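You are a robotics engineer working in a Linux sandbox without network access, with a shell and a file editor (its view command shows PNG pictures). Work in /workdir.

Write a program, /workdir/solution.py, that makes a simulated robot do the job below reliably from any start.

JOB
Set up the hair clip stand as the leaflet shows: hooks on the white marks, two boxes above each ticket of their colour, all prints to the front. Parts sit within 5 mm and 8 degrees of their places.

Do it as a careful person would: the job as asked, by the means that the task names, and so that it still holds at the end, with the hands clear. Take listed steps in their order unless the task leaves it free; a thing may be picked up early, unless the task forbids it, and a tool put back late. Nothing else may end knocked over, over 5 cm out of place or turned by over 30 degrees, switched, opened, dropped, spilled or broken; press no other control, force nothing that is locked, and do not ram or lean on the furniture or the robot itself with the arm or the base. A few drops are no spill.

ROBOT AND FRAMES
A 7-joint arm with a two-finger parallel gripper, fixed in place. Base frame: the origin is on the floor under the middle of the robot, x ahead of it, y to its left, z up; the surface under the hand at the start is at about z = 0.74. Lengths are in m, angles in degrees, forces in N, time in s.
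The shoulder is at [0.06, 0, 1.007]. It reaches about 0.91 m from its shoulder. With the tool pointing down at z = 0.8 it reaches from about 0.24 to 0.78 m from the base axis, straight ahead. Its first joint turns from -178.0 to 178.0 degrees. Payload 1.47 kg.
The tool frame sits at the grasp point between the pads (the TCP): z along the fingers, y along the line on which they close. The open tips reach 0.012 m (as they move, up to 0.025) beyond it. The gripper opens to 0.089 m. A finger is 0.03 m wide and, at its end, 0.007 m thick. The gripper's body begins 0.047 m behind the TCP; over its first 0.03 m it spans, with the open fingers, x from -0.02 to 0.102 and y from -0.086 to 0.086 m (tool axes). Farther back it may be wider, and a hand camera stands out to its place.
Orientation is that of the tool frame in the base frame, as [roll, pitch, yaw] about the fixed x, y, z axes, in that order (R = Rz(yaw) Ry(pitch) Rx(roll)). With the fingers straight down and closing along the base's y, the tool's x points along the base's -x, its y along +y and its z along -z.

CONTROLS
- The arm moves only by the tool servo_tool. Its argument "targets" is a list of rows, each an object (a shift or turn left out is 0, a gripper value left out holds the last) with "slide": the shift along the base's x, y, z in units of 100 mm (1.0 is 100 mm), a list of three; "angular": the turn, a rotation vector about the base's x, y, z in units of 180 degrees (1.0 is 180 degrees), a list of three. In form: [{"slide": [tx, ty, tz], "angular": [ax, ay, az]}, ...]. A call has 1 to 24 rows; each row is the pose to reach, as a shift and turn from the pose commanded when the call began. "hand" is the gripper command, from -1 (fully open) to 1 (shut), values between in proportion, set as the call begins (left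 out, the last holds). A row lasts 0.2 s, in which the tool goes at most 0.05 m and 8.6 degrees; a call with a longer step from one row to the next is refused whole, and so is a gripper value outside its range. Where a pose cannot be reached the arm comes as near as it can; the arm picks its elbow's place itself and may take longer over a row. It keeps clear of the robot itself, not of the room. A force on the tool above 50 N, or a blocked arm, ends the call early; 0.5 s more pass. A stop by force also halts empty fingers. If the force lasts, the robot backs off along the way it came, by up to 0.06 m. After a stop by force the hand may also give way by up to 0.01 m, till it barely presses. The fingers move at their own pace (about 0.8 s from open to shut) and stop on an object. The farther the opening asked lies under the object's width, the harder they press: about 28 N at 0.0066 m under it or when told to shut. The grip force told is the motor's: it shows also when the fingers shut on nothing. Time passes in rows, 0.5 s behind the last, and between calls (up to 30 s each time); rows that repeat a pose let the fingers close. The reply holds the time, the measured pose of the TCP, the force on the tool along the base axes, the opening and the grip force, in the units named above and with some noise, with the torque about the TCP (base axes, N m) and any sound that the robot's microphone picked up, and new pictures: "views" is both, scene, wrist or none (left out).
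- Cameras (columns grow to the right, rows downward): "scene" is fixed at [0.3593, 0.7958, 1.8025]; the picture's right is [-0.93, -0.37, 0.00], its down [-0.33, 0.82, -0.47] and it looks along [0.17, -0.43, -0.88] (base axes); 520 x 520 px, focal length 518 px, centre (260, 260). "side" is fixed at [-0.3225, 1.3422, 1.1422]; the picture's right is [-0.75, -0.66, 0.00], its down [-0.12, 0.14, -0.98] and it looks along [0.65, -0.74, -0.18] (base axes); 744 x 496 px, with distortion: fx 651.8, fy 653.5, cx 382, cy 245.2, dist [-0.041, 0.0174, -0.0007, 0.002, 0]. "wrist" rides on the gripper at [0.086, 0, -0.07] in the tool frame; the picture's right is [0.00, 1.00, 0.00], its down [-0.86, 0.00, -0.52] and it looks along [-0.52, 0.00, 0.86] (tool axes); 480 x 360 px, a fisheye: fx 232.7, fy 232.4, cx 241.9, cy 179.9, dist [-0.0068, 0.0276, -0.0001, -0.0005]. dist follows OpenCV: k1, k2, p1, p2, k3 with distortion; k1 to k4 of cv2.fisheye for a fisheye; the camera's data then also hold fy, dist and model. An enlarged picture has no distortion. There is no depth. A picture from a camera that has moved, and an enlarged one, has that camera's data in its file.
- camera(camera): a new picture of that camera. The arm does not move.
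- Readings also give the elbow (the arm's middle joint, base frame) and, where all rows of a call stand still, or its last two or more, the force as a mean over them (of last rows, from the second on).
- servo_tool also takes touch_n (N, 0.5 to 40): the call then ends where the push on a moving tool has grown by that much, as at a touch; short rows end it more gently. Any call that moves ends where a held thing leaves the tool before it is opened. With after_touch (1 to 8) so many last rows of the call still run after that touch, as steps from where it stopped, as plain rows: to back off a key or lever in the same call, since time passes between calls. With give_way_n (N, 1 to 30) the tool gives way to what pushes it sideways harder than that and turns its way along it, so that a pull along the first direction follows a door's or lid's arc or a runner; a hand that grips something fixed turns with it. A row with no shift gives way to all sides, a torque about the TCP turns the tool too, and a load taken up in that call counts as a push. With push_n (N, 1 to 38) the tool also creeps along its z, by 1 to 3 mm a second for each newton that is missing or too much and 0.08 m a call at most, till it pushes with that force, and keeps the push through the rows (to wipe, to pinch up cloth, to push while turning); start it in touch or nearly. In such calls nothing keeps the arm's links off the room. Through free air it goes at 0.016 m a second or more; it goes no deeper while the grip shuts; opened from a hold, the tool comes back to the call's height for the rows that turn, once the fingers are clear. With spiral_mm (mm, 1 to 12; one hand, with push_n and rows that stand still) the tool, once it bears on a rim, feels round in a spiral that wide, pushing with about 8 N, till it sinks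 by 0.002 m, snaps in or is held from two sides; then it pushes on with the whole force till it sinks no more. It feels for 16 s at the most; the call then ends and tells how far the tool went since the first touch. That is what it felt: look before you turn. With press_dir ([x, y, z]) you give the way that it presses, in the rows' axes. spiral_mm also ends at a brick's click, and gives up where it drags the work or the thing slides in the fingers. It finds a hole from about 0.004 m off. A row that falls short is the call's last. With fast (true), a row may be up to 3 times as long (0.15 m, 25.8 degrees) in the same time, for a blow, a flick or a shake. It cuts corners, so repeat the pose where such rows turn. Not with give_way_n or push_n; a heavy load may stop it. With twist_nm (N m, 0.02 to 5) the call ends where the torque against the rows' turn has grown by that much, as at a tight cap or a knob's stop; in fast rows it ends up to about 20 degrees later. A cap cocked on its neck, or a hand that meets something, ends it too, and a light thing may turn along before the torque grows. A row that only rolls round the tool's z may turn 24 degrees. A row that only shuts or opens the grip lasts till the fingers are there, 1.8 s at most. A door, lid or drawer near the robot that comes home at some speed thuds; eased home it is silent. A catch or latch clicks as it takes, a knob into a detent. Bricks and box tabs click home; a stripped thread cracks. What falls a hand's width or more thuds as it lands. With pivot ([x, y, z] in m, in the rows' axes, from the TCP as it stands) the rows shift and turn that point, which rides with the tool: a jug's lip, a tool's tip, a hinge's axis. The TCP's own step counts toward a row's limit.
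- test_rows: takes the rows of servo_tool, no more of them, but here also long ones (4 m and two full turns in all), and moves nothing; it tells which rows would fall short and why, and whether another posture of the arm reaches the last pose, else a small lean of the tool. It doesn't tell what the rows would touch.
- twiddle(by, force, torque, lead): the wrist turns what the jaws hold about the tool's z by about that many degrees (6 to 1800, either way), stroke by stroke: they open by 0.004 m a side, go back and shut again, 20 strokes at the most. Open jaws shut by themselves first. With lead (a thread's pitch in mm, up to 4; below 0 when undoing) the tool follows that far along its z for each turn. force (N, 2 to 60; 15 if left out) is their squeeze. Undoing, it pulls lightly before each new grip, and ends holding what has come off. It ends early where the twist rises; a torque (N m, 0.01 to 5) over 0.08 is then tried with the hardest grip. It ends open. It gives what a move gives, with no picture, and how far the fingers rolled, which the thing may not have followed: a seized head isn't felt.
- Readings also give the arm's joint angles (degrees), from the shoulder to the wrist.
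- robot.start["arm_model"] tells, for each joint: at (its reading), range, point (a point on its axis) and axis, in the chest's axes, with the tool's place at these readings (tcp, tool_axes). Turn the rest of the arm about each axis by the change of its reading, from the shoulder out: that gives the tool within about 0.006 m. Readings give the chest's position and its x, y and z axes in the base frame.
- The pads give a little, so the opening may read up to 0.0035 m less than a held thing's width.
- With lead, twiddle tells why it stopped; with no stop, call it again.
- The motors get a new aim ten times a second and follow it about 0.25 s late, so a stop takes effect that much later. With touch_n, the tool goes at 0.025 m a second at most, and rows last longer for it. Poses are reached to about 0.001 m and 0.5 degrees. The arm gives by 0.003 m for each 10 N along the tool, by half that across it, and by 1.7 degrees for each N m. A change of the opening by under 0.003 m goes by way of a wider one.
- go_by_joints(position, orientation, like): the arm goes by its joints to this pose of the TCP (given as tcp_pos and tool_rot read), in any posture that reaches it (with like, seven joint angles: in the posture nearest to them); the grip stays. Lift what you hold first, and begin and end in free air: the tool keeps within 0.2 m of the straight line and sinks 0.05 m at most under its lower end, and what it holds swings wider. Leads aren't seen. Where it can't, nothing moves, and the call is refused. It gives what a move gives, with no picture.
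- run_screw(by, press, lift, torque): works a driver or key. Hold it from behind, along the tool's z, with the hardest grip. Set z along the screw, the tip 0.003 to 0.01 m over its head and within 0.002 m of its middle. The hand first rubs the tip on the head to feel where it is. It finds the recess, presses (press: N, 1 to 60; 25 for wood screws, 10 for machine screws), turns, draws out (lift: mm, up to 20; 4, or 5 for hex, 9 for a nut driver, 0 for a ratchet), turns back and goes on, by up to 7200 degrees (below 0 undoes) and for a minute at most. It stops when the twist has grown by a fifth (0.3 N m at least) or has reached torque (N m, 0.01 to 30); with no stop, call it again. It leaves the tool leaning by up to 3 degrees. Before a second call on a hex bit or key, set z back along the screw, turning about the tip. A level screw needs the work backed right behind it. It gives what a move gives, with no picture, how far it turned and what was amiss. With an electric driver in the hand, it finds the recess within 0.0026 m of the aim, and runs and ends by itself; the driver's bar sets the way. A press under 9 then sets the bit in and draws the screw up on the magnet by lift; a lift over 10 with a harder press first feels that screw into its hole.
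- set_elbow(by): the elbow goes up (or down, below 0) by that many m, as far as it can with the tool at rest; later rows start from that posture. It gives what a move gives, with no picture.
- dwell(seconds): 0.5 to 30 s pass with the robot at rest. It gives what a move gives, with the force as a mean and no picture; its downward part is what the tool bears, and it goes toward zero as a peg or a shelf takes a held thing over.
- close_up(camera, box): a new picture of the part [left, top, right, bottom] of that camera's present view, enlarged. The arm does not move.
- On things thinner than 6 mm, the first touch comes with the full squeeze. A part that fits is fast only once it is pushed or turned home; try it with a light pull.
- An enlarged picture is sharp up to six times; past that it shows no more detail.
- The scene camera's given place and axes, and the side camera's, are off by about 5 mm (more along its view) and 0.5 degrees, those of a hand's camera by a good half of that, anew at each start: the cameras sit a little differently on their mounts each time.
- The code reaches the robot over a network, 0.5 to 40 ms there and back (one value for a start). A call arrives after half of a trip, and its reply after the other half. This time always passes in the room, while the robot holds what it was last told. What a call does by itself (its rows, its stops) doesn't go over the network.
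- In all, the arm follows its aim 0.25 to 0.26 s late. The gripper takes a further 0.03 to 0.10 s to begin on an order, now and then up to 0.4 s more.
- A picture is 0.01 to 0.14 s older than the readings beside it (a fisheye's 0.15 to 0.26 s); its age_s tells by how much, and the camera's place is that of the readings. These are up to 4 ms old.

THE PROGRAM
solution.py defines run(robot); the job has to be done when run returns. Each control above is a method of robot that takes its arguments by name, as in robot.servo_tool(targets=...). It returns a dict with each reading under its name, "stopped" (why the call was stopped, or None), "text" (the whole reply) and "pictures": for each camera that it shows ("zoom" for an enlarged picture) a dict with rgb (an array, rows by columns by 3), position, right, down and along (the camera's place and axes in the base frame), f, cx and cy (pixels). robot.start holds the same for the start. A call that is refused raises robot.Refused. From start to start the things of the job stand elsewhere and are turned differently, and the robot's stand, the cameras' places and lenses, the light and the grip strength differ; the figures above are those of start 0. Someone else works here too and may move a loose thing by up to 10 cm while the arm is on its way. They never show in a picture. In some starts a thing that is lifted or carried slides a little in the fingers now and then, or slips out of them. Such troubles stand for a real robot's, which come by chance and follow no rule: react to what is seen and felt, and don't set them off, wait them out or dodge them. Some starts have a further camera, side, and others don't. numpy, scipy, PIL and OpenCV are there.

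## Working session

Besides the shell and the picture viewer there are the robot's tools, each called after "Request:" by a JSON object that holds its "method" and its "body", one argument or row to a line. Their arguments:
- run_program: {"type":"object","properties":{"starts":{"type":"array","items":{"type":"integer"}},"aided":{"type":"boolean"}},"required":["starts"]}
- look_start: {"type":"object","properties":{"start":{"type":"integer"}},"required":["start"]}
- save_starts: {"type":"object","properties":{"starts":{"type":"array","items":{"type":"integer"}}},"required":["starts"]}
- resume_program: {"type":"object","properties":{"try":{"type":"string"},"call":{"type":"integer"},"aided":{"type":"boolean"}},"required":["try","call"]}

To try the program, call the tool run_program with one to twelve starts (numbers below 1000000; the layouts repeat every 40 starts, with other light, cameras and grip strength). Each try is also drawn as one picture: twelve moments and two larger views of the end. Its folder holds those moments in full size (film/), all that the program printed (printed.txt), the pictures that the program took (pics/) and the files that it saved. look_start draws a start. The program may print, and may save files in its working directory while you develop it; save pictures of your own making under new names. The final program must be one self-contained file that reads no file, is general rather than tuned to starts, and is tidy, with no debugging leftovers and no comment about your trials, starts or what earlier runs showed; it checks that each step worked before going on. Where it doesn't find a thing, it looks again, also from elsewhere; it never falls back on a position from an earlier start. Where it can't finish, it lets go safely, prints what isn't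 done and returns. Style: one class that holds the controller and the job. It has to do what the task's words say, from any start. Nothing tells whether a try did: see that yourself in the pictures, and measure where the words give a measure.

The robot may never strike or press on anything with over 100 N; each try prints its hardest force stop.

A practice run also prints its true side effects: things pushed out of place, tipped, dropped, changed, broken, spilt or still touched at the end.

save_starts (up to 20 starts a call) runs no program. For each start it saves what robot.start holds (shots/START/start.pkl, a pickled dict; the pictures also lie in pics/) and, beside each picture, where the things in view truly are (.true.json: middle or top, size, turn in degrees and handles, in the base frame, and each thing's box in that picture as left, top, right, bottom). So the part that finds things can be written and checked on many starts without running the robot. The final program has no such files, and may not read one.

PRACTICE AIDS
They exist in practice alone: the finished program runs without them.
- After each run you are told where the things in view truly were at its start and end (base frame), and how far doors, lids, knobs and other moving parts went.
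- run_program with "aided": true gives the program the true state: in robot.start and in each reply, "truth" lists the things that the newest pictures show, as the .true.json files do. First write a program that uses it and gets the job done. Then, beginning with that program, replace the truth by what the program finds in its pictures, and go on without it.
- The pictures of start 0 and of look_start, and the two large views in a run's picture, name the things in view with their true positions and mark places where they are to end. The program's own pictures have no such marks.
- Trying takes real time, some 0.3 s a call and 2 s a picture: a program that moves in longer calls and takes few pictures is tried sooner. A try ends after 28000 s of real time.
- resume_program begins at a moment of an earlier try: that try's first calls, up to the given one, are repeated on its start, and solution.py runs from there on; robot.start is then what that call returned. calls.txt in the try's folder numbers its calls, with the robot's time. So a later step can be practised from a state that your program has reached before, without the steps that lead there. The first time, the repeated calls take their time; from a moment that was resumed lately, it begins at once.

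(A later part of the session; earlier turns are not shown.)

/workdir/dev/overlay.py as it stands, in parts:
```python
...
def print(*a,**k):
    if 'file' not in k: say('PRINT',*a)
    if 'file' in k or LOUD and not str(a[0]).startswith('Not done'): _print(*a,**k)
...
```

```bash
cd /workdir; cat dev/t_plan.py /tmp/b.py dev/x_drop.py dev/overlay.py dev/judge.py dev/ins.py
```

```text
exec(open('/workdir/dev/env.py').read())
def settle(p,pose):
    if p.kind=='hook':
        for r in (25,-25,115,-115):
            q=pose@turn('y',(0 if abs(r)<90 else 90*np.sign(r))-r)
            if np.allclose(pose[2,:3],(turn('x',10)@turn('y',r))[2,:3],atol=0.01): pose=shift(*apply(pose,p.shape.middle)-apply(q,p.shape.middle))@q; break
    return shift(z=TABLE_Z-apply(pose,p.shape.points)[:,2].min())@pose
class Off(HairClipStand):
    def __init__(s,d,upto=0):
        L=pickle.load(open(f'/workdir/runs/{d}/log.pkl','rb')); s.arm=L['arm']; s.table=L['table']; s.held=None; s.opening=60; s.n=0
        es=[e for e in L['log'] if e[0]=='find' and e[1][0]<18]; e=es[-1]
        s.parts=[new_part(*p[:3]) for p in e[3]]+[new_part(*p) for p in e[2]]
        s.stand,=s.of_kind('stand'); s.steps=list_steps(dict(zip(MARKS,BOX_COLOURS)))
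        t=np.arange(-1200,1201,10.); g=np.dstack(np.meshgrid(t,t,[TABLE_Z],indexing='ij'))
        m=on_table(g,s.table,10); m[m]=distance_to(g[m]+[0,0,3],bodies_of(s.parts)).min(-1)>15
        s.bare=g[m]; s.free_radius=10*cv2.distanceTransform(m.astype(np.uint8),cv2.DIST_L2,5)[m]
        if 'bare' in L: s.bare,s.free_radius=L['bare'],L['free_radius']
        for st in s.steps[:upto]:
            p=s.loose(st.kind,st.colour)[0]; p.pose=s.stand.pose@seat_of(st,s.stand); p.mounted=True; st.part=p
        s.joints=s.arm.at.copy(); s.joints=s.raised(s.joints,1200)
    def go(s,q):
        w,m=s.clearest(s.ways_to(q)); s.joints=q; s.worst=min(s.worst,m)
        if m<0.3: raise RuntimeError('no clear way')
    def pick(s,part,route,spare=False):
        s.n=0
        p=s.plan(part,route,s.pick_options(part,spare))
        if not p: raise RuntimeError('no grip')
        s.opening=p.opening; s.go(p.joints); s.costs.append(round(p.cost,1))
        pose=shift(z=s.lift_for(part))@part.pose@p.reach; s.joints=inverse(s.arm,pose[None],s.joints[None])[0][0]
        s.held,s.hold,s.held_width,s.opening=part,p.hold,p.width,p.width
    def travel(s,pose,q): s.go(q)
    def set_down(s,route):
        s.carry(route); s.held.pose=settle(s.held,route[-1]); pose=route[-1]@s.hold@shift(z=-BACK_OFF); s.joints=inverse(s.arm,pose[None],s.joints[None])[0][0]; s.held=None; s.n+=1
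    def sim(s,step):
        s.costs=[]; s.worst=9; t=time.time(); route=route_for(step,s.stand)
        try:
            part=s.choose(step,route)
            for _ in range(3):
                if s.plan(part,route): break
                s.regrip(part,route)
            s.pick(part,route); s.carry(route,130); s.carry(route); r='ok'
        except RuntimeError as e: r='FAIL '+str(e)
        return f'{r} {[float(c) for c in s.costs]} m{s.worst:.2f} {time.time()-t:.0f}s'
RUNS=['019_start0','019_start1','019_start2','019_start4','019_start5','019_start13','018_start18','018_start25','017_start12','017_start24']
LIE={'bar flat':(0,shift(z=4)@turn('x',90)),'hook up':(2,shift(z=29)@turn('x',12)),'hook side':(2,shift(z=14)@turn('x',8)@turn('y',90)),'hook down':(2,shift(z=1)@turn('x',7)@turn('y',180)),
 'box front up':(6,shift(z=8)@turn('x',-90)),'box back up':(6,shift(z=8)@turn('x',90)),'box edge':(6,shift(z=28)@turn('y',90)),'sign face up':(10,shift(z=2)@turn('x',-90)),'sign face down':(10,shift(z=2)@turn('x',90))}
def drop(J,k,rest,rng,on_base):
    st=J.steps[k]; p=J.loose(st.kind,st.colour)[0]; p.astray=True; rest=shift(*-apply(rest,p.shape.middle)[:2])@rest
    for _ in range(3000):
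        if on_base: pose=J.stand.pose@shift(rng.uniform(-110,110),rng.uniform(-50,55),10)@turn('z',rng.uniform(0,360) if st.kind in('hook','box') else rng.normal()*8)@rest
        else: pose=shift(*J.stand.pose[:2,3]+rng.uniform(-280,280,2),TABLE_Z)@turn('z',rng.uniform(0,360))@rest
        if clearance([shift(z=2)@pose],p.shape.body,bodies_of(J.others(p)))[0]>1.5 and on_table(apply(pose,p.shape.points),J.table,10).all() and np.linalg.norm((pose[:3,3]-J.arm.shoulder)[:2])<720: break
    p.pose=pose; return st
def at_entry(d,n,kind=None,last=True):
    """the planner in the state of the log entry ('fallen'/'find') that starts with view n"""
    J=Off(d); L=pickle.load(open(f'/workdir/runs/{d}/log.pkl','rb'))
    e=[e for e in L['log'] if e[0] in('fallen','find') and e[1][0]==n and e[2] and (not kind or kind in (e[2][0][0],e[2][0][2]))][-1 if last else 0]
    J.parts=[]
    for k,p,c,m in e[3]: J.parts.append(new_part(k,p,c)); J.parts[-1].mounted=m
    part=new_part(*e[2][0]); part.astray=True; J.parts.append(part); J.stand,=J.of_kind('stand')
    t=[l for l in open(f'/workdir/runs/{d}/trace.txt') if 'tickets' in l][0]; c=eval(t.split('tickets')[1]); J.steps=list_steps({0.:c[0],-85.:c[1],85.:c[2]})
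    for st in J.steps:
        if st.base and not st.base.part: continue
        seat=J.stand.pose@seat_of(st,J.stand)
        st.part=next((p for p in J.of_kind(st.kind) if p.mounted and np.linalg.norm(middle_of(p)-apply(seat,p.shape.middle))<12),None)
    J.step=next(st for st in J.steps if not st.part and st.kind==part.kind and st.colour==part.colour)
    return J,part
def near(J,part): return [(o.kind,int(clearance([part.pose],part.shape.body,bodies_of([o]),120)[0])) for o in J.others(part) if clearance([part.pose],part.shape.body,bodies_of([o]),120)[0]<120]
exec(open('/workdir/dev/t_plan.py').read())
par=int(sys.argv[1])
for name in sys.argv[2:]:
    k,rest=LIE[name.rstrip('+')]
    for i,d in enumerate(RUNS):
        if i%2!=par: continue
        rng=np.random.default_rng(i); J=Off(d,k+(i//2%3-1)*(name[0]=='h')); st=drop(J,k+(i//2%3-1)*(name[0]=='h'),rest,rng,name[-1]=='+'); print(name,d[4:],J.sim(st),flush=True)

# ---- practice only: let parts fall on purpose, to try the recovery
class Dropper(Dev):
    KINDS={'bar':0.5,'hook':0.8,'box':0.6,'sign':0.6}
    def mount(s,step):
        if not hasattr(s,'rng'): s.rng=np.random.default_rng(int(abs(s.robot.start['tcp_pos'][1])*1e4+abs(s.stand.pose[0,3]))+SEED)
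        s.when=s.rng.choice([0,0,0,1]) if step.tries==1 and s.rng.random()<s.KINDS[step.kind] else None
        s.stage=None
        super().mount(step)
    def bring(s,step):
        s.stage=0
        try: super().bring(step)
        finally: s.stage=None
    def travel(s,pose,q):
        if getattr(s,'stage',None) is not None and s.held:
            if s.stage==s.when:
                s.margins=[]; way,_=s.clearest(s.ways_to(q)); way=np.array(way)
                t=np.r_[0,np.cumsum(np.abs(np.diff(way,axis=0)).max(1)+1e-3)]; u=s.rng.uniform(0,t[-1])
                at=np.array([np.interp(u,t,c) for c in way.T])
                for w in list(way[1:][t[1:]<u])+[at]: s.jump(forward(s.arm,w[None])[0][0],w)
                say('DROP',s.held.kind,'stage',s.stage,f'{u/t[-1]:.2f}','at',np.round(apply(invert(s.stand.pose),middle_of(s.held))))
                s.when=None
                s.robot.servo_tool(targets=[{}]*4,hand=float(np.clip(1-(s.held_width+16)/44.5,-1,1)))
                s.moved(s.robot.servo_tool(targets=[{}],hand=1.0))
            s.stage+=1
        super().travel(pose,q)
    def next_step(s):
        for st in s.steps:
            if not st.part and (st.tries>=3 or (st.base and st.base.tries>=6 and not st.base.part)) and st.tries<6:
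                say('GAVE UP',st.name); st.tries=6
        steps=s.steps; s.steps=[st for st in steps if st.part or st.tries<6]
        try: return super().next_step()
        finally: s.steps=steps
SEED=0; LOUD=False
def run(robot):
    t=time.time(); job=Dev.job=Dropper(Spy(robot))
    try: job.run()
    except Exception: say(traceback.format_exc()); _print('CRASH',traceback.format_exc()[-200:])
    finish(job,t)


# ================= development overlay
import pickle, time, os, traceback
exec(open('/workdir/dev/data.py').read())
LOUD=True; LOG=[]; TRUTH={}
_fit=fit_edges; _ev=print_evidence; _print=print
def say(*a): print(f'[{Dev.now:.0f}]',*a,flush=True)
def print(*a,**k):
    if 'file' not in k: say('PRINT',*a)
    if 'file' in k or LOUD and not str(a[0]).startswith('Not done'): _print(*a,**k)
def true_err(p):
    c=[x for x in Dev.truth if NAMES.get(x['name'],x['name'])==p.kind]
    if not c: return ''
    m=middle_of(p); x=min(c,key=lambda x:np.linalg.norm(np.multiply(x['centre'],1000)-m))
    return f"ERR {np.round(p.pose[:3,:3].T@(m-np.multiply(x['centre'],1000)),1)} y{x['yaw']:.0f} t{x['tilt']:.0f}"
def print_evidence(views,part,parts):
    e=_ev(views,part,parts)
    if e: say('  print',part.kind,f'{e:.2f}')
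    return e
def fit_edges(parts,views,slack,others=(),**kw):
    before=[p.pose for p in parts]; m=_fit(parts,views,slack,others,**kw)
    if not Dev.quiet:
        for p,b in zip(parts,before):
            d=to_step(invert(b)@p.pose); say('  fit',brief(p),'d',np.round(d[:3],1),np.round(np.degrees(d[3:]),1),'v',[v.n for v in views][:3],true_err(p))
        LOG.append(('fit',[v.n for v in views],[(p.kind,p.pose,p.colour) for p in parts],[(p.kind,p.pose,p.colour) for p in others],[v.camera for v in views],before))
    return m
class Spy:
    def __init__(s,robot): s.r=robot; s.calls=0; s.start=robot.start; s.Refused=robot.Refused
    def __getattr__(s,n):
        f=getattr(s.r,n)
        def g(**k):
            s.calls+=1; r=f(**k)
            if r.get('truth') and n!='close_up':
                old=Dev.all_truth; Dev.truth=[x for x in r['truth'] if 'centre' in x]
                for x in Dev.truth:
                    if not any(y['name']==x['name'] and np.linalg.norm(np.subtract(y['centre'],x['centre']))<0.004 for y in old):
                        old.append(x)
                        if Dev.surveyed and 'yaw' in x and not(Dev.job.held and NAMES.get(x['name'])==Dev.job.held.kind and np.linalg.norm(np.subtract(x['centre'],r['tcp_pos']))<0.09): say('  TRUTH new',x['name'],x['centre'],x['yaw'],x['tilt'])
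            return r
        return g
class Dev(HairClipStand):
    now=0; quiet=False; views=[]; truth=[]; all_truth=[]; surveyed=False
    def note(s,r):
        Dev.now=r['time_s']; s.force=r['contact_force']; s.torque=r['torque']
        if r['stopped']: say('  stopped:',r['stopped'][:50],r['contact_force'],'at',r['tcp_pos'],'call',s.robot.calls)
        for l in r['text'].split('\n'):
            if 'sound' in l or 'heard' in l: say('  ',l)
        return super().note(r)
    def survey(s,*a):
        super().survey(*a); Dev.surveyed=True; say('tickets',[t.colour for t in s.steps[4:7]])
    def wrist_view(s,pic):
        v=super().wrist_view(pic); v.n=len(Dev.views); Dev.views.append(Record(**vars(v))); return v
    def find(s,views,kind,*a,**k):
        Dev.quiet=True; t=time.time()
        try: out=super().find(views,kind,*a,**k)
        finally: Dev.quiet=False
        for p in out: say('found',brief(p),f'c={p.score:.2f}','v',views[0].n,true_err(p))
        if not out: say('found no',kind)
        LOG.append(('find',[v.n for v in views],[(p.kind,p.pose,p.colour) for p in out],[(p.kind,p.pose,p.colour,p.mounted) for p in s.parts],[v.camera for v in views]))
        return out
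    def jump(s,pose,q,splits=3):
        if splits<3: say('  split jump',np.round(s.joints),np.round(q))
        q0=s.joints; super().jump(pose,q,splits); e=to_step(invert(pose)@s.tool)
        if np.abs(s.joints-q).max()>20 or np.linalg.norm(e[:3])>2: say('  jump',np.round(q),'got',np.round(s.joints),'err',np.round(e[:3],1),np.round(np.degrees(e[3:]),2))
    def trim(s):
        a=s.tool[:3,3]-s.aim[:3,3]; super().trim(); b=s.tool[:3,3]-s.aim[:3,3]
        if np.any(a!=b): say('  trim',np.round(a,1),np.round(b,1))
    def slide(s,poses,touch=None,**k):
        r=super().slide(poses,touch,**k)
        if touch:
            F=s.stand.pose[:3,:3].T; say('  slide touch' if r else '  slide free','end-goal',np.round(F@(s.tool[:3,3]-poses[-1][:3,3]),1),'F',np.round(F@s.force,1),'T',np.round(F@s.torque,2))
        return r
    def set_opening(s,o):
        super().set_opening(o)
        if o==0: say('  grip',round(s.opening,1),'F',s.force)
    def hover(s,part,*a,**k):
        say('== hover',brief(part),'call',s.robot.calls); p=super().hover(part,*a,**k)
        say('plan',f'cost {p.cost:.1f}',np.round(p.reach[:3,3]),np.round(p.reach[:3,2],2),np.round(p.joints)); return p
    def inspect(s):
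        Dev.quiet=True; n=len(Dev.views)
        try: super().inspect()
        finally: Dev.quiet=False
        st=[t for t in s.steps if t.part]
        LOG.append(('fit',list(range(n,len(Dev.views))),[(t.part.kind,t.part.pose,t.part.colour) for t in st],[('stand',s.stand.pose,None)],[v.camera for v in Dev.views[n:]]))
        say('  inspect v',n,f'stand {s.stand.support:.2f}',' | '.join(f"{t.kind[:2]} {' '.join(f'{x:.1f}' for x in misfit(t,s.stand))} s{100*t.part.support:.0f}" for t in st))
        if Dev.truth: say('   errs',' '.join(true_err(t.part)[4:] for t in st))
    def travel(s,pose,q):
        s.margins=[]; 
        try: super().travel(pose,q)
        finally:
            if s.margins and (s.margins[-1][1]<1 or len(s.margins)>1): say(f'  way margin {s.margins[-1][1]:.2f} stops {len(s.margins[-1][0])} leads {len(s.margins)-1}')
    def clearest(s,ways):
        r=super().clearest(ways); s.margins.append(r); return r
    def find_fallen(s,views,kind,colour,centre,g):
        Dev.quiet=True
        try: out=super().find_fallen(views,kind,colour,centre,g)
        finally: Dev.quiet=False
        say('fallen',*([brief(out[0]),f'c={out[0].score:.2f}',true_err(out[0])] if out else ['no',kind]),'v',views[0].n,len(views))
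        LOG.append(('fallen',[v.n for v in views],[(p.kind,p.pose,p.colour) for p in out],[(p.kind,p.pose,p.colour,p.mounted) for p in s.parts],[v.camera for v in views],(kind,colour,centre),list(Dev.truth)))
        return out
    def adjust(s,step): say('== ADJUST',step.kind); super().adjust(step)
    def regrip(s,part,route): say('== REGRIP',brief(part)); super().regrip(part,route)
def run(robot):
    t=time.time(); job=Dev.job=Dev(Spy(robot))
    try: job.run()
    except Exception: say(traceback.format_exc()); _print('CRASH',traceback.format_exc()[-200:])
    finish(job,t)
def finish(job,t):
    _print('DONE',f'{Dev.now:.0f}s',' '.join(f'{t.kind[0]}{t.tries}' for t in job.steps))
    say('mount',np.round(to_step(job.mount_error)*[1,1,1,1e3,1e3,1e3],1),f'real {time.time()-t:.0f}s')
    for v in Dev.views: v.rgb=cv2.imencode('.jpg',v.rgb,[cv2.IMWRITE_JPEG_QUALITY,95,cv2.IMWRITE_JPEG_SAMPLING_FACTOR,cv2.IMWRITE_JPEG_SAMPLING_FACTOR_444])[1]
    pickle.dump(dict(views=Dev.views,log=LOG,table=job.table,table_rgb=job.table_rgb,mount=job.mount_error,parts=[(p.kind,p.pose,p.colour) for p in job.parts],mounted=[p.mounted for p in job.parts],bare=job.bare,free_radius=job.free_radius,arm=job.arm,truth=Dev.all_truth),open('log.pkl','wb'))
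"""python3 dev/judge.py RUN : the end state against the places, from the newest truth in each log."""
import sys,glob,pickle,numpy as np
exec(open('/workdir/dev/env.py').read())
for d in sorted(glob.glob(f'/workdir/runs/{sys.argv[1]}_start*'),key=lambda d:int(d.split('start')[1])):
    try: L=pickle.load(open(d+'/log.pkl','rb'))
    except Exception: print(d,'no log'); continue
    t=open(d+'/trace.txt').read().split('\n')
    ins=[l for l in t if 'inspect v' in l]
    print(d.split('/')[-1],'adj',sum('ADJUST' in l for l in t),'regrip',sum('REGRIP' in l for l in t),'|',' '.join(x.split()[0][0]+x.split()[1] for x in ins[-1].split('stand')[1][5:].split('|')) if ins and '|' in ins[-1] else '', t[-2].split('real')[-1])
"""python3 dev/ins.py RUNDIR : compact story of a run."""
import sys,re
for l in open(sys.argv[1]+'/trace.txt'):
    l=l.rstrip()
    if 'inspect v' in l:
        t=l.split()[0]; parts=l.split('stand')[1][5:].split('|')
        print(t,'insp',l.split('inspect v')[1].split()[0],' '.join(p.split()[0][0]+p.split()[1] for p in parts if p.split()))
    elif re.search('DROP|GAVE|split|PRINT|ADJUST|REGRIP|fallen|heard|Trace|Error',l): print(l[:170])
    elif 'plan cost' in l: print('     ',l[:75])
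    elif '== hover' in l: print(l[:80])
```

```bash
cd /workdir; python3 - <<'E'
exec(open('dev/ed.py').read())
print(open('dev/ed.py').read())
E
cat src/a_geometry.py src/c_vision.py
```

```text
import re
def sub(f,a,b,n=1):
    s=open(f).read(); assert s.count(a)>=1,(f,a[:60]); assert n!=1 or s.count(a)==1,('many',f,a[:60]); open(f,'w').write(s.replace(a,b))
def swap(f,name,new):
    """replace a method/function by name"""
    s=open(f).read(); m=re.search(r'^( *)def '+name+r'\(.*?(?=^\1def |^\1# ---|^# ---|^[A-Z_]+ = |\Z)',s,re.S|re.M); assert m,name
    tail=re.search(r'\n*\Z',m.group(0)).group(0)
    open(f,'w').write(s[:m.start()]+(new.strip('\n')+tail if new.strip() else '')+s[m.end():])

"""Sets up the hair clip stand: bar, hooks, two rows of boxes, header sign.

Lengths are in mm and angles in degrees; a pose is a 4 x 4 matrix in the base frame.
Parts are found by their colours in views from above, measured by fitting their edges in
the hand camera's pictures, and looked at again before each grasp and after each release.
"""
import itertools
from collections import Counter
from types import SimpleNamespace as Record

import cv2
import numpy as np
from scipy.spatial.transform import Rotation

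TABLE_Z = 740.0


# ---------------------------------------------------------------- geometry

def shift(x=0.0, y=0.0, z=0.0):
    pose = np.eye(4)
    pose[:3, 3] = x, y, z
    return pose


def turn(axis, degrees):
    pose = np.eye(4)
    pose[:3, :3] = Rotation.from_euler(axis, degrees, degrees=True).as_matrix()
    return pose


def from_step(step):
    """The pose for a shift (mm) and a rotation vector (radians)."""
    pose = shift(*step[:3])
    pose[:3, :3] = Rotation.from_rotvec(step[3:]).as_matrix()
    return pose


def to_step(pose):
    return np.r_[pose[:3, 3], Rotation.from_matrix(pose[:3, :3]).as_rotvec()]


def invert(pose):
    return np.linalg.inv(pose)


def apply(pose, points):
    return np.asarray(points, float) @ pose[:3, :3].T + pose[:3, 3]


def unit(vectors):
    return vectors / np.maximum(np.linalg.norm(vectors, axis=-1, keepdims=True), 1e-9)


def difference(a, b):
    """How far apart two poses are: (mm, degrees)."""
    step = to_step(invert(a) @ b)
    return np.linalg.norm(step[:3]), np.degrees(np.linalg.norm(step[3:]))


def yaw_of(pose):
    return np.degrees(np.arctan2(pose[1, 0], pose[0, 0]))


def blend(a, b, share):
    return a @ from_step(share * to_step(invert(a) @ b))


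def spread_out(points, spacing):
    """The points in their order, but for those that lie within the spacing of an earlier one."""
    kept = []
    while len(points):
        kept.append(points[0])
        points = points[np.linalg.norm(points - points[0], axis=1) > spacing]
    return kept


def block(x0, x1, y0, y1, z0, z1):
    """A cuboid as its low and its high corner."""
    return np.sort(np.array([[x0, y0, z0], [x1, y1, z1]], float), axis=0)


def solids(pose, blocks):
    """Cuboids set at a pose, as the poses of their middles and their half sizes."""
    blocks = np.asarray(blocks)
    middles = np.tile(np.eye(4), (len(blocks), 1, 1))
    middles[:, :3, 3] = blocks.mean(1)
    return pose[..., None, :, :] @ middles, (blocks[:, 1] - blocks[:, 0]) / 2


def distance_to(points, obstacles):
    """Distances of points (..., 3) to each obstacle (..., obstacles)."""
    poses, halves = obstacles
    local = (points @ np.concatenate(poses[:, :3, :3], axis=1)).reshape(points.shape[:-1] + halves.shape)
    local -= np.einsum('oji,oj->oi', poses[:, :3, :3], poses[:, :3, 3])
    return np.linalg.norm(np.maximum(np.abs(local) - halves, 0), axis=-1)


def clearance(poses, blocks, obstacles, enough=40.0):
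    """For each pose, the least gap between the blocks set there and the obstacles."""
    middles, halves = solids(np.asarray(poses), blocks)
    near = distance_to(middles[..., :3, 3], obstacles) - np.linalg.norm(halves, axis=1)[:, None] < enough
    which, own, other = np.nonzero(near)
    a, b, half_a, half_b = middles[which, own], obstacles[0][other], halves[own], obstacles[1][other]
    rot = a[:, :3, :3].transpose(0, 2, 1) @ b[:, :3, :3]
    off = np.einsum('nji,nj->ni', a[:, :3, :3], b[:, :3, 3] - a[:, :3, 3])
    size = np.abs(rot)
    gap = np.maximum((np.abs(off) - half_a - np.einsum('nij,nj->ni', size, half_b)).max(1),
                     (np.abs(np.einsum('nji,nj->ni', rot, off)) - half_b
                      - np.einsum('nji,nj->ni', size, half_a)).max(1))
    for i, j in itertools.product(range(3), repeat=2):
        i1, i2, j1, j2 = (i + 1) % 3, (i + 2) % 3, (j + 1) % 3, (j + 2) % 3
        length = np.hypot(rot[:, i1, j], rot[:, i2, j])
        apart = (np.abs(off[:, i2] * rot[:, i1, j] - off[:, i1] * rot[:, i2, j])
                 - half_a[:, i1] * size[:, i2, j] - half_a[:, i2] * size[:, i1, j]
                 - half_b[:, j1] * size[:, i, j2] - half_b[:, j2] * size[:, i, j1])
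        gap = np.where(length > 0.05, np.maximum(gap, apart / np.maximum(length, 0.05)), gap)
    least = np.full(len(middles), enough)
    np.minimum.at(least, which, gap)
    return least


def hidden(points, eye, blocks):
    """Which points have one of the blocks between them and the eye."""
    ray = eye - points
    ray = np.where(np.abs(ray) < 1e-6, 1e-6, ray)[:, None]
    low = (blocks[:, 0] + 0.2 - points[:, None]) / ray
    high = (blocks[:, 1] - 0.2 - points[:, None]) / ray
    enter, leave = np.minimum(low, high).max(2), np.maximum(low, high).min(2)
    return ((enter < leave) & (leave > 0) & (enter < 1)).any(1)


# ---------------------------------------------------------------- arm

def read_arm(start):
    """The arm's joint axes and tool at the start readings, in the base frame."""
    model, chest, tool = start['arm_model'], np.eye(4), np.eye(4)
    chest[:3, :3], chest[:3, 3] = np.transpose(start['chest axes']), np.multiply(start['chest position'], 1000)
    tool[:3, :3] = Rotation.from_matrix(np.transpose(model['tool_axes'])).as_matrix()
    tool[:3, 3] = np.multiply(model['tcp'], 1000)
    points = apply(chest, np.multiply(model['point'], 1000))
    return Record(at=np.array(model['at']), limits=np.array(model['range']), points=points, shoulder=points[0],
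                  axes=unit(np.array(model['axis']) @ chest[:3, :3].T), tool=chest @ tool)


def forward(arm, joints):
    """Tool poses, joint places and joint axes for rows of joint angles."""
    frame = np.tile(np.eye(4), (len(joints), 1, 1))
    points, axes = [], []
    for point, axis, angle in zip(arm.points, arm.axes, np.radians(joints - arm.at).T[..., None, None]):
        points.append(frame[:, :3, :3] @ point + frame[:, :3, 3])
        axes.append(frame[:, :3, :3] @ axis)
        spin = np.zeros((4, 4))
        spin[:3, :3] = np.cross(np.eye(3), axis)
        spin[:3, 3] = -spin[:3, :3] @ point
        frame = frame @ (np.eye(4) + np.sin(angle) * spin + (1 - np.cos(angle)) * (spin @ spin))
    return frame @ arm.tool, np.stack(points, 1), np.stack(axes, 1)


def inverse(arm, poses, joints):
    """Joint angles for the poses, from a guess whose third joint is kept, and their strain.

    The strain grows near joint limits and the stretched arm, and is infinite out of reach.
    """
    joints, free = np.array(joints, float), [0, 1, 3, 4, 5, 6]
    for _ in range(25):
        tool, points, axes = forward(arm, joints)
        spin = Rotation.from_matrix(poses[:, :3, :3] @ tool[:, :3, :3].transpose(0, 2, 1)).as_rotvec()
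        error = np.hstack([(poses[:, :3, 3] - tool[:, :3, 3]) / 300, spin])
        if np.abs(error).max() < 1e-4:
            break
        rates = np.concatenate([np.cross(axes, tool[:, None, :3, 3] - points) / 300, axes], axis=2)[:, free]
        step = np.linalg.solve(rates @ rates.transpose(0, 2, 1) + 1e-3 * np.eye(6), rates @ error[..., None])[..., 0]
        joints[:, free] += np.degrees(step / np.maximum(1, np.abs(step).max(1, keepdims=True) / 0.5))
        joints[:, 3] = np.maximum(joints[:, 3], 28)
        joints[:, [0, 4, 6]] = (joints[:, [0, 4, 6]] + 180) % 360 - 180
    room = np.minimum(joints - arm.limits[:, 0], arm.limits[:, 1] - joints).min(1)
    strain = (np.maximum(0, 25 - room) / 8 + np.maximum(0, 50 - joints[:, 3]) / 6 + np.abs(joints[:, 2]) / 60
              + np.maximum(0, 25 - joints[:, 5]) / 20 + np.maximum(0, np.abs(joints[:, 4]) - 60) / 30)
    return joints, np.where((np.abs(error).max(1) < 1e-3) & (room > 4), strain, np.inf)


def postures(arm, poses, swings=(0, -40, 40, -80, 80)):
    """For each pose, the easiest posture among several swings of the elbow, and its strain."""
    poses = np.asarray(poses)
    wrist = poses[:, :3, 3] - 150 * poses[:, :3, 2] - arm.shoulder
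    heading = np.degrees(np.arctan2(wrist[:, 1], wrist[:, 0]))
    best, least = np.zeros((len(poses), 7)), np.full(len(poses), np.inf)
    for swing in swings:
        todo = np.nonzero((least > 0.2 + abs(swing) / 60) & (np.linalg.norm(wrist, axis=1) < 760))[0]
        if len(todo):
            guess = np.tile([0.0, 10, swing, 100, 0, 70, 0], (len(todo), 1))
            guess[:, 0] = heading[todo] - 0.7 * swing
            guess[:, 6] = heading[todo] - np.degrees(np.arctan2(-poses[todo, 0, 1], poses[todo, 1, 1])) - 180
            joints, strain = inverse(arm, poses[todo], guess)
            better = strain < least[todo]
            best[todo[better]], least[todo[better]] = joints[better], strain[better]
    return best, least


def arm_clearance(arm, joints, obstacles):
    """The least gap between the arm's links and the obstacles, for rows of joint angles."""
    _, points, _ = forward(arm, joints)
    elbow, wrist, flange = points[:, 3], points[:, 5], points[:, 6]
    spine = np.stack([elbow + share * (wrist - elbow) for share in (0, 0.25, 0.5, 0.75, 1)] + [flange], 1)
    return distance_to(spine, obstacles).min((1, 2)) - 70


# ---------------------------------------------------------------- pictures

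def read_view(picture):
    """A picture with its camera's given pose and lens."""
    given = shift(*np.multiply(picture['position'], 1000))
    axes = np.transpose([picture['right'], picture['down'], picture['along']])
    given[:3, :3] = Rotation.from_matrix(axes).as_matrix()
    return Record(rgb=picture['rgb'], given=given, camera=given,
                  focal=np.array([picture['f'], picture.get('fy', picture['f'])]),
                  centre=np.array([picture['cx'], picture['cy']]) - 0.5,
                  fisheye=picture['dist'] if picture.get('model') == 'fisheye' else None)


def to_pixels(view, local):
    """Pixels of points given in the camera's axes."""
    if view.fisheye is None:
        return local[..., :2] / np.maximum(local[..., 2:], 1e-3) * view.focal + view.centre
    radius = np.maximum(np.hypot(local[..., :1], local[..., 1:2]), 1e-6)
    angle = np.minimum(np.arctan2(radius, local[..., 2:]), 1.5)
    bent = angle * np.polyval(np.r_[view.fisheye[::-1], 1], angle ** 2)
    return local[..., :2] * bent / radius * view.focal + view.centre


def project(view, points):
    return to_pixels(view, apply(invert(view.camera), points))


def sample(image, pixels):
    """An image's values at a grid of pixels; zero outside it."""
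    return cv2.remap(image, pixels.astype(np.float32), None, cv2.INTER_LINEAR)


def large_patches(mask, least_area):
    _, labels, stats, _ = cv2.connectedComponentsWithStats(mask.astype(np.uint8))
    return mask & (stats[labels, cv2.CC_STAT_AREA] > least_area)


def table_pixels(rgb):
    """The large green patches of a picture."""
    red, green, blue = np.log(cv2.GaussianBlur(rgb, (0, 0), 2).astype(np.float32) + 6).transpose(2, 0, 1)
    return large_patches((2 * green - red - blue > 0.2) & (green > red - 0.03), 0.015 * red.size)
```

```bash
cd /workdir; cat src/d_fit.py src/e_fallen.py; cat src/e_find.py | head -120
```

```text
# ---------------------------------------------------------------- measuring by edges

def in_picture(view, points):
    """Which points the view shows, unless a part hides them: in the frame and clear of the hand."""
    pixels, size = project(view, points), np.array(view.rgb.shape[1::-1])
    local, tool = apply(invert(view.camera), points), invert(view.tool)
    hand = hand_blocks(view.opening)[np.r_[0, 5:13]] + np.array([[-2.5], [2.5]])
    return ((pixels > 4).all(1) & (pixels < size - 5).all(1) & (unit(local)[:, 2] > 0.52)
            & ~hidden(apply(tool, points), apply(tool, view.camera[:3, 3]), hand))


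def in_sight(view, points, parts):
    """Which points the view shows, with these parts in the way."""
    seen = in_picture(view, points)
    for part in parts:
        back = invert(part.pose)
        seen[seen] = ~hidden(apply(back, points[seen]), apply(back, view.camera[:3, 3]), part.shape.blocks)
    return seen


def outline(view, part):
    """A part's edge points and their directions in the base frame, as the view sees them."""
    points, tangents = apply(part.pose, part.shape.points), part.shape.tangents @ part.pose[:3, :3].T
    return points + unit(np.cross(tangents, points - view.camera[:3, 3])) * part.shape.radii[:, None], tangents


def edges_in_sight(view, part, parts):
    """Which of a part's edge points the view shows; lines on its front or back do not show at a graze."""
    points = outline(view, part)[0]
    grazed = np.abs(unit(points - view.camera[:3, 3]) @ part.pose[:3, 1]) < 0.25
    return in_sight(view, points, parts) & ~(grazed & part.shape.on_face)


def nearest_edges(view, pixels, normals, reach):
    """Offsets along the normals to the likeliest edges within reach, and their contrasts."""
    if not hasattr(view, 'smooth'):
        view.smooth = cv2.GaussianBlur(np.sqrt(view.rgb.astype(np.float32) + 4), (0, 0), 0.7)
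    offsets = np.arange(-np.ceil(reach) - 1, np.ceil(reach) + 1.1, 0.5)
    along = normals[:, ::-1] * [-1, 1]
    profile = sum(sample(view.smooth, (pixels + side * along)[:, None] + offsets[:, None] * normals[:, None])
                  for side in (-1.5, 0, 1.5)) / 3
    slope, offsets = np.linalg.norm(profile[:, 2:] - profile[:, :-2], axis=2), offsets[2:-2]
    before, here, after = slope[:, :-2], slope[:, 1:-1], slope[:, 2:]
    merit = ((here >= before) & (here > after)) * np.sqrt(here) * np.exp(-(offsets / reach) ** 2)
    best = np.arange(len(pixels)), merit.argmax(1)
    bend = np.minimum(before[best] - 2 * here[best] + after[best], -1e-6)
    between = np.clip(0.25 * (before[best] - after[best]) / bend, -0.25, 0.25)
    return offsets[best[1]] + between, here[best] * (merit[best] > 0)


def match_edges(view, part, seen, reach):
    """Matches the seen edge points to the picture, searching `reach` mm to each side."""
    points, tangents = (array[seen] for array in outline(view, part))
    local = apply(invert(view.camera), points)
    pixels = to_pixels(view, local)
    rates = np.stack([to_pixels(view, local + 0.1 * axis) - pixels for axis in np.eye(3)], 2) / 0.1
    along = np.einsum('nij,nj->ni', rates, tangents @ view.camera[:3, :3])
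    normals = unit(along)[:, ::-1] * [-1, 1]
    rates = np.einsum('ni,nij->nj', normals, rates)
    scale = np.linalg.norm(rates, axis=1)
    offsets, contrast = nearest_edges(view, pixels, normals, np.clip(reach * np.median(scale), 2, 25))
    keep = np.linalg.norm(along, axis=1) > 0.25 * scale
    return Record(points=points[keep], local=local[keep], rates=rates[keep], scale=scale[keep],
                  offsets=offsets[keep], contrast=contrast[keep])


def fit_edges(parts, views, slack, others=(), axes=np.eye(3), mount_slack=None, reaches=(5, 4, 3, 2, 1.5, 1, 1)):
    """Moves the parts till their edges lie on the pictures' edges.

    slack tells how far off a part may be along and about the axes (mm, degrees). With
    mount_slack, the camera's place on the hand is fitted too and its change is returned.
    Each part gets `support`, the share of its visible edges found, and `seen`, their number.
    """
    to_radians = np.r_[1, 1, 1, np.radians([1, 1, 1])]
    spread = np.r_[np.tile(slack * to_radians, len(parts)), (mount_slack or [1e-6] * 6) * to_radians]
    total, mount, seen = np.zeros(len(spread)), np.eye(4), {}
    for number, reach in enumerate(reaches):
        rows, offsets, weights, widths = [], [], [], []
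        for (i, part), (j, view) in itertools.product(enumerate(parts), enumerate(views)):
            if number % 3 == 0:
                seen[i, j] = edges_in_sight(view, part, [*parts, *others])
            if seen[i, j].sum() < 3:
                continue
            match = match_edges(view, part, seen[i, j], reach)
            pull, row = match.rates @ view.camera[:3, :3].T, np.zeros((len(match.offsets), len(spread)))
            row[:, 6 * i:6 * i + 6] = np.hstack([pull @ axes, np.cross(match.points - middle_of(part), pull) @ axes])
            row[:, -6:] = -np.hstack([match.rates, np.cross(match.local, match.rates)])
            rows.append(row)
            offsets.append(match.offsets)
            weights.append(np.clip(match.contrast / 0.4, 0, 1) * (match.contrast > 0.08))
            widths.append(np.maximum(0.6, 0.25 * reach * match.scale))
        if not rows:
            break
        rows, offsets, weights, widths = map(np.concatenate, (rows, offsets, weights, widths))
        step = np.zeros(len(spread))
        for softening in (3, 2, 1, 1):
            weighted = rows.T * (0.3 * weights / (widths ** 2 + ((offsets - rows @ step) / softening) ** 2))
            step = np.linalg.solve(weighted @ rows + np.diag(spread ** -2), weighted @ offsets - total / spread ** 2)
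        total += step
        for part, own in zip(parts, step.reshape(-1, 6)):
            middle = middle_of(part)
            part.pose = shift(*middle) @ from_step(np.r_[axes @ own[:3], axes @ own[3:]]) @ shift(*-middle) @ part.pose
        mount = mount @ from_step(step[-6:])
        for view in views:
            view.camera = view.camera @ from_step(step[-6:])
    for part in parts:
        part.support, part.seen = edge_support(part, views, [*parts, *others])
    return mount


def edge_support(part, views, parts):
    """The share of a part's visible edges that the pictures show in place, and their number."""
    found = []
    for view in views:
        seen = edges_in_sight(view, part, parts)
        if seen.sum() >= 3:
            match = match_edges(view, part, seen, 1)
            found += list((match.contrast > 0.12) & (np.abs(match.offsets) < np.maximum(0.9, 0.5 * match.scale)))
    return (np.mean(found) if found else 0.0), len(found)


# ---------------------------------------------------------------- finding what has fallen

def grey_map(view, size, darker=False):
    """How much each pixel looks like a grey thing, smaller than the size, that stands out from its ground."""
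    sharp, ground = (np.log(image + np.float32(8)) for image in (view.rgb, cv2.medianBlur(view.rgb, size)))
    contrast = (ground - sharp).mean(2) / 0.25 if darker else np.linalg.norm(sharp - ground, axis=2) / 0.15
    return np.clip(contrast - 0.6, 0, 1) * (view.colours['white'] + view.colours['black'])


def part_map(view, kind, colour):
    """How much each pixel looks like a part of this kind."""
    if kind == 'hook':
        return cv2.dilate(grey_map(view, 35), np.ones((3, 3)))
    found = np.maximum(grey_map(view, 81, True), view.colours['black']) if kind == 'bar' else view.colours[colour or kind]
    return cv2.morphologyEx(found, cv2.MORPH_CLOSE, np.ones((9, 9)))


def over_table(view, corners):
    """1 where a view looks toward the table, 0 where it looks past it."""
    rim = np.concatenate([np.linspace(a, b, 30) for a, b in zip(corners, np.roll(corners, -1, axis=0))])
    pixels = project(view, np.c_[rim, np.full(len(rim), TABLE_Z)])
    return cv2.fillPoly(np.zeros(view.rgb.shape[:2], np.float32), [pixels.astype(np.int32)], 1)


def hull(views, kind, colour, grid, table, obstacles):
    """For a grid of points, how well each fits being in, and being out of, a part of this kind."""
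    rows, total, count, least = grid.reshape(len(grid), -1, 3), 0, 0, 1
    for view in views:
        pixels = project(view, rows)
        visible = sample(open_pixels(view) * over_table(view, table), pixels)
        shown = visible * sample(part_map(view, kind, colour), pixels)
        total, count, least = total + shown, count + visible, np.minimum(least, shown + 1 - visible)
    least *= count > 1.5
    within = (total / np.maximum(count, 0.8 * len(views))) ** 2 + 0.5 * least
    likely = within > 0.15
    gaps = distance_to(rows[likely], obstacles).min(-1)
    within[likely] = np.where(gaps > 0, within[likely] * np.clip(2 - gaps / 50, 0, 1), -0.5)
    return [np.pad(volume.reshape(grid.shape[:3]), 1) for volume in (within, -least)]


def shell(shape, random, count=70):
    """Points just in, and points a little out of, a shape's edges."""
    chosen = random.choice(np.nonzero(~shape.on_face)[0], count)
    points, ways = shape.points[chosen], unit(random.normal(size=(count, 60, 3)))
    room = distance_to(points[:, None] + 6 * ways, solids(np.eye(4), shape.body)).min(-1)
    outward = ways[np.arange(count), room.argmax(1)]
    return points - 2.5 * outward * (shape.radii[chosen] == 0)[:, None], points + 6 * outward


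def turned_about(pivots, turns, shifts):
    poses = np.tile(np.eye(4), (len(pivots), 1, 1))
    poses[:, :3, :3], poses[:, :3, 3] = turns.as_matrix(), pivots + shifts - turns.apply(pivots)
    return poses


def crowding(places, scores):
    """For each place, how many better ones lie in the same small cell."""
    cells = (places // 30) @ [1, 1e3, 1e6]
    order = np.lexsort((-scores, cells))
    ranks = np.empty(len(order))
    ranks[order] = np.arange(len(order)) - np.searchsorted(cells[order], cells[order])
    return ranks


def tumbled(views, kind, colour, centre, table, obstacles, count=24):
    """Likely poses of a part that may lie any way up: many random poses climb toward its hull."""
    shape, random = SHAPES[kind], np.random.default_rng(0)
    step, radius = {'hook': (3, 190), 'box': (4, 230)}.get(kind, (4, 280))
    low, high = np.r_[centre[:2] - radius, TABLE_Z - 2 * step], np.r_[centre[:2] + radius, TABLE_Z + 200]
    grid = np.stack(np.meshgrid(*(np.arange(a, b, step) for a, b in zip(low, high)), indexing='ij'), -1)
    cores = obstacles[0], np.maximum(obstacles[1] - 1, 0.5)
    within, without = hull(views, kind, colour, grid, table, cores)
    inner, outer = shell(shape, random)

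    def scores(poses):
        total = 0
        for volume, points in ((within, inner), (without, outer)):
            cells = (poses[:, :3, :3] @ points.T + poses[:, :3, 3:] - low[:, None]) / step + 1.5
            total += volume.take(np.ravel_multi_index(cells.astype(int).transpose(1, 0, 2), volume.shape, 'clip'))
        return total.mean(1)

    weights = np.maximum(within[1:-1, 1:-1, 1:-1].ravel().astype(float), 1e-3) ** 5
    seeds = grid.reshape(-1, 3)[random.choice(len(weights), 20000, p=weights / weights.sum())]
    pivots = random.choice(inner, len(seeds))
    poses = turned_about(pivots, Rotation.from_quat(random.normal(size=(len(seeds), 4))), seeds - pivots)
    best, levers = scores(poses), np.sqrt(inner.var(0).sum() - inner.var(0))
    for size in np.geomspace(10, 1.2, 150):
        ranks = crowding(poses[:, :3, :3] @ shape.middle + poses[:, :3, 3], best)
        keep = np.argsort(0.002 * ranks - best)[:max(1500, int(0.92 * len(best)))]
        poses, best = poses[keep], best[keep]
        shifts, turns = size * random.normal(size=(2, len(poses), 3)) * (random.random((2, len(poses), 3)) < 0.5)
        trials = poses @ turned_about(random.choice(inner, len(poses)), Rotation.from_rotvec(turns / levers), shifts)
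        merits = scores(trials)
        poses[merits > best], best = trials[merits > best], np.maximum(merits, best)
    parts, places = [], poses[:, :3, :3] @ inner.T + poses[:, :3, 3:]
    best[np.abs(clearance(poses, shape.body, obstacles, 12)) > 9] = 0
    merits = best.copy()
    while len(parts) < count and merits.max() > 0.15:
        i = merits.argmax()
        parts.append(new_part(kind, poses[i], colour))
        parts[-1].score = best[i]
        distances = np.linalg.norm(places - places[i], axis=1).mean(1)
        merits *= np.select([distances < 7, distances < 40], [0, 0.95], 1)
    return parts


# ---------------------------------------------------------------- finding by colours

# Each colour as log(red / green), log(blue / green) and log(brightness), against the table's.
PALETTE = [('table', 0.02, 0.0, -0.1), ('white', 0.17, 0.17, 0.45), ('black', 0.1, 0.17, -1.2),
           ('brown', 0.45, -0.17, -0.35), ('red', 0.66, -0.08, 0.1), ('orange', 0.7, -0.48, 0.0),
           ('purple', 0.45, 0.66, -0.1), ('pink', 0.76, 0.4, 0.1), ('magenta', 1.15, 0.6, -0.2)]
BOX_COLOURS = ('pink', 'purple', 'orange')


def colour_maps(rgb, usual_table):
    """For each colour, how well each pixel matches it (0 to 1), judged against the table nearby."""
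    logs = np.log(cv2.GaussianBlur(rgb, (0, 0), 0.7).astype(np.float32) + 4)
    table = table_pixels(rgb)
    typical = np.median(logs[table], axis=0) if table.mean() > 0.03 else np.log(np.float32(usual_table) + 4)
    weight = cv2.erode(table.astype(np.float32), np.ones((7, 7)))[..., None]
    nearby = cv2.blur(cv2.blur(np.dstack([(logs - typical) * weight, weight]), (71, 71)), (71, 71))
    logs = logs - typical - nearby[..., :3] / (nearby[..., 3:] + 0.05)
    red, blue, light = logs[..., 0] - logs[..., 1], logs[..., 2] - logs[..., 1], logs.mean(2)
    misses = np.array([np.sqrt((red - r) ** 2 + (blue - b) ** 2 + 0.06 * (light - l) ** 2) for _, r, b, l in PALETTE])
    shares = np.exp((misses.min(0) - misses) / 0.04)
    maps = dict(zip([name for name, *_ in PALETTE], shares / shares.sum(0)))
    maps['sign'] = maps['magenta'] + maps['pink'] + maps['red'] + 0.8 * maps['white']
    return maps


def open_pixels(view, covered=()):
    """1 where the view shows the room, 0 on the hand, on the covered parts and off the lens."""
    rows, columns = np.indices(view.rgb.shape[:2])
    mask = np.ones(rows.shape, np.float32)
    if view.fisheye is not None:
        mask[np.hypot(columns - view.centre[0], rows - view.centre[1]) > 1.04 * view.focal[0]] = 0
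    grid = np.array(list(itertools.product(np.linspace(0, 1, 5), repeat=3)))
    bodies = [(view.tool, hand_blocks(view.opening)[np.r_[0, 5:13]])] + [(p.pose, p.shape.blocks) for p in covered]
    for pose, blocks in bodies:
        for low, high in blocks:
            local = apply(invert(view.camera) @ pose, low - 2 + grid * (high - low + 4))
            if (local[:, 2] > 5).any():
                pixels = np.clip(to_pixels(view, local[local[:, 2] > 5]), -5000, 5000).astype(np.int32)
                cv2.fillConvexPoly(mask, cv2.convexHull(pixels), 0)
    return mask


def colour_template(shape, rest, colour, gap):
    """Pairs of points just in and just out of a resting part, on a few levels: (point, (colour, within))."""
    random = np.random.default_rng(0)
    pieces = [(own, random.uniform(low, high, (800, 3))) for (low, high), own in zip(shape.blocks, shape.colours) if own]
    pieces += [('white', a + random.uniform(size=(800, 1)) * (b - a)) for a, b, _ in shape.rods]
    pieces = [(colour if own == 'own' else own, apply(rest, points)) for own, points in pieces]
    heights = np.concatenate([points[:, 2] for _, points in pieces])
    top, spacing = heights.max() - 1, max(3, np.ptp(heights) / 8)
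    widths = np.array([np.linalg.norm(np.ptp(points[:, :2], axis=0)) for _, points in pieces])
    template, solid = [], shape.body if shape.rods else shape.blocks
    for (own, points), width in zip(pieces, widths):
        points[:, 2] = np.maximum(top - np.round((top - points[:, 2]) / spacing) * spacing, heights.min() + 3)
        around = points + unit(random.normal(size=points.shape) * [1, 1, 0]) * random.uniform(gap, 3 * gap, (800, 1))
        valid = (inside(apply(invert(rest), points), solid, 1.5).any(1)
                 & ~inside(apply(invert(rest), around), solid, gap).any(1))
        for i in np.nonzero(valid)[0][:round(90 * width / widths.sum())]:
            template += [(points[i], (own, True)), (around[i], (own, False))]
    return template


def colour_evidence(views, grid, keys):
    """For each (colour, within), how well the grid's points fit being in or out of such a thing.

    A point through which any view shows bare table is empty.
    """
    pixels = [project(view, grid) for view in views]
    visible = np.array([sample(view.open, at) for view, at in zip(views, pixels)])

    def shown(colour):
        return visible * np.array([sample(view.colours[colour], at) for view, at in zip(views, pixels)])

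    empty, count = shown('table').max(0), np.maximum(visible.sum(0), 1)
    return {(colour, within): shown(colour).sum(0) / count - 0.5 * empty if within
            else 0.5 * empty - (shown(colour) + 1 - visible).min(0) for colour, within in keys}


def colour_search(views, template, centre, radius, step, yaws, count, allowed):
    """The best few (score, pose) for a template, turned and set at allowed places about the centre."""
    points = np.array([point for point, _ in template])
    half, rim = int(radius / step), int(np.hypot(points[:, 0], points[:, 1]).max() / step) + 2
    size, ticks = 2 * half + 1, np.arange(-half - rim, half + rim + 1) * step
    grid = np.dstack(np.meshgrid(centre[0] + ticks, centre[1] + ticks, [0], indexing='ij'))
    evidence = {z: colour_evidence(views, grid + [0, 0, z], {key for point, key in template if point[2] == z})
                for z in np.unique(points[:, 2])}
    layers = [evidence[point[2]][key] for point, key in template]
    places = grid[rim:-rim, rim:-rim]
    scores = np.tile(np.where(allowed(places + [0, 0, TABLE_Z]), 0, -9).astype(np.float32), (len(yaws), 1, 1))
    for score, yaw in zip(scores, yaws):
        cells = np.round(apply(turn('z', yaw), points)[:, :2] / step).astype(int) + rim
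        for (i, j), layer in zip(cells, layers):
            cv2.scaleAdd(layer[i:i + size, j:j + size], 2 / len(layers), score, score)
    found = []
    for _ in range(count):
        k, i, j = np.unravel_index(scores.argmax(), scores.shape)
        found.append((scores[k, i, j], shift(*places[i, j]) @ turn('z', yaws[k])))
        alike, span = np.abs((yaws - yaws[k] + 180) % 360 - 180) < 30, int(24 / step)
        scores[alike, max(0, i - span):i + span + 1, max(0, j - span):j + span + 1] = -9
    return found


def candidates(views, kind, colour, rest, centre, radius, allowed, count):
    """Likely places of a part that rests in the given way, each with its colour `score`."""
    shape, step = SHAPES[kind], min(radius / 60 + 1, 4 if kind == 'hook' else 8)
    rest = shift(*-apply(rest, shape.middle)[:2], TABLE_Z) @ rest
    coarse, fine = (colour_template(shape, rest, colour, gap) for gap in (max(4, step), 4))
    parts = []
    for score, pose in colour_search(views, coarse, centre, radius, step, np.arange(0, 360, 4), count, allowed):
        if score > 0.1:
            yaws = yaw_of(pose) + np.arange(-8, 8.1, 1)
            (score, pose), = colour_search(views, fine, pose[:2, 3], 14, 2, yaws, 1, allowed)
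            parts.append(new_part(kind, pose @ rest, colour))
            parts[-1].score = score
    return parts


def bare_table(views):
    """Points at which the views show nothing but the table top, and the free radius about each."""
    ticks = np.arange(-1200, 1201, 10.0)
```

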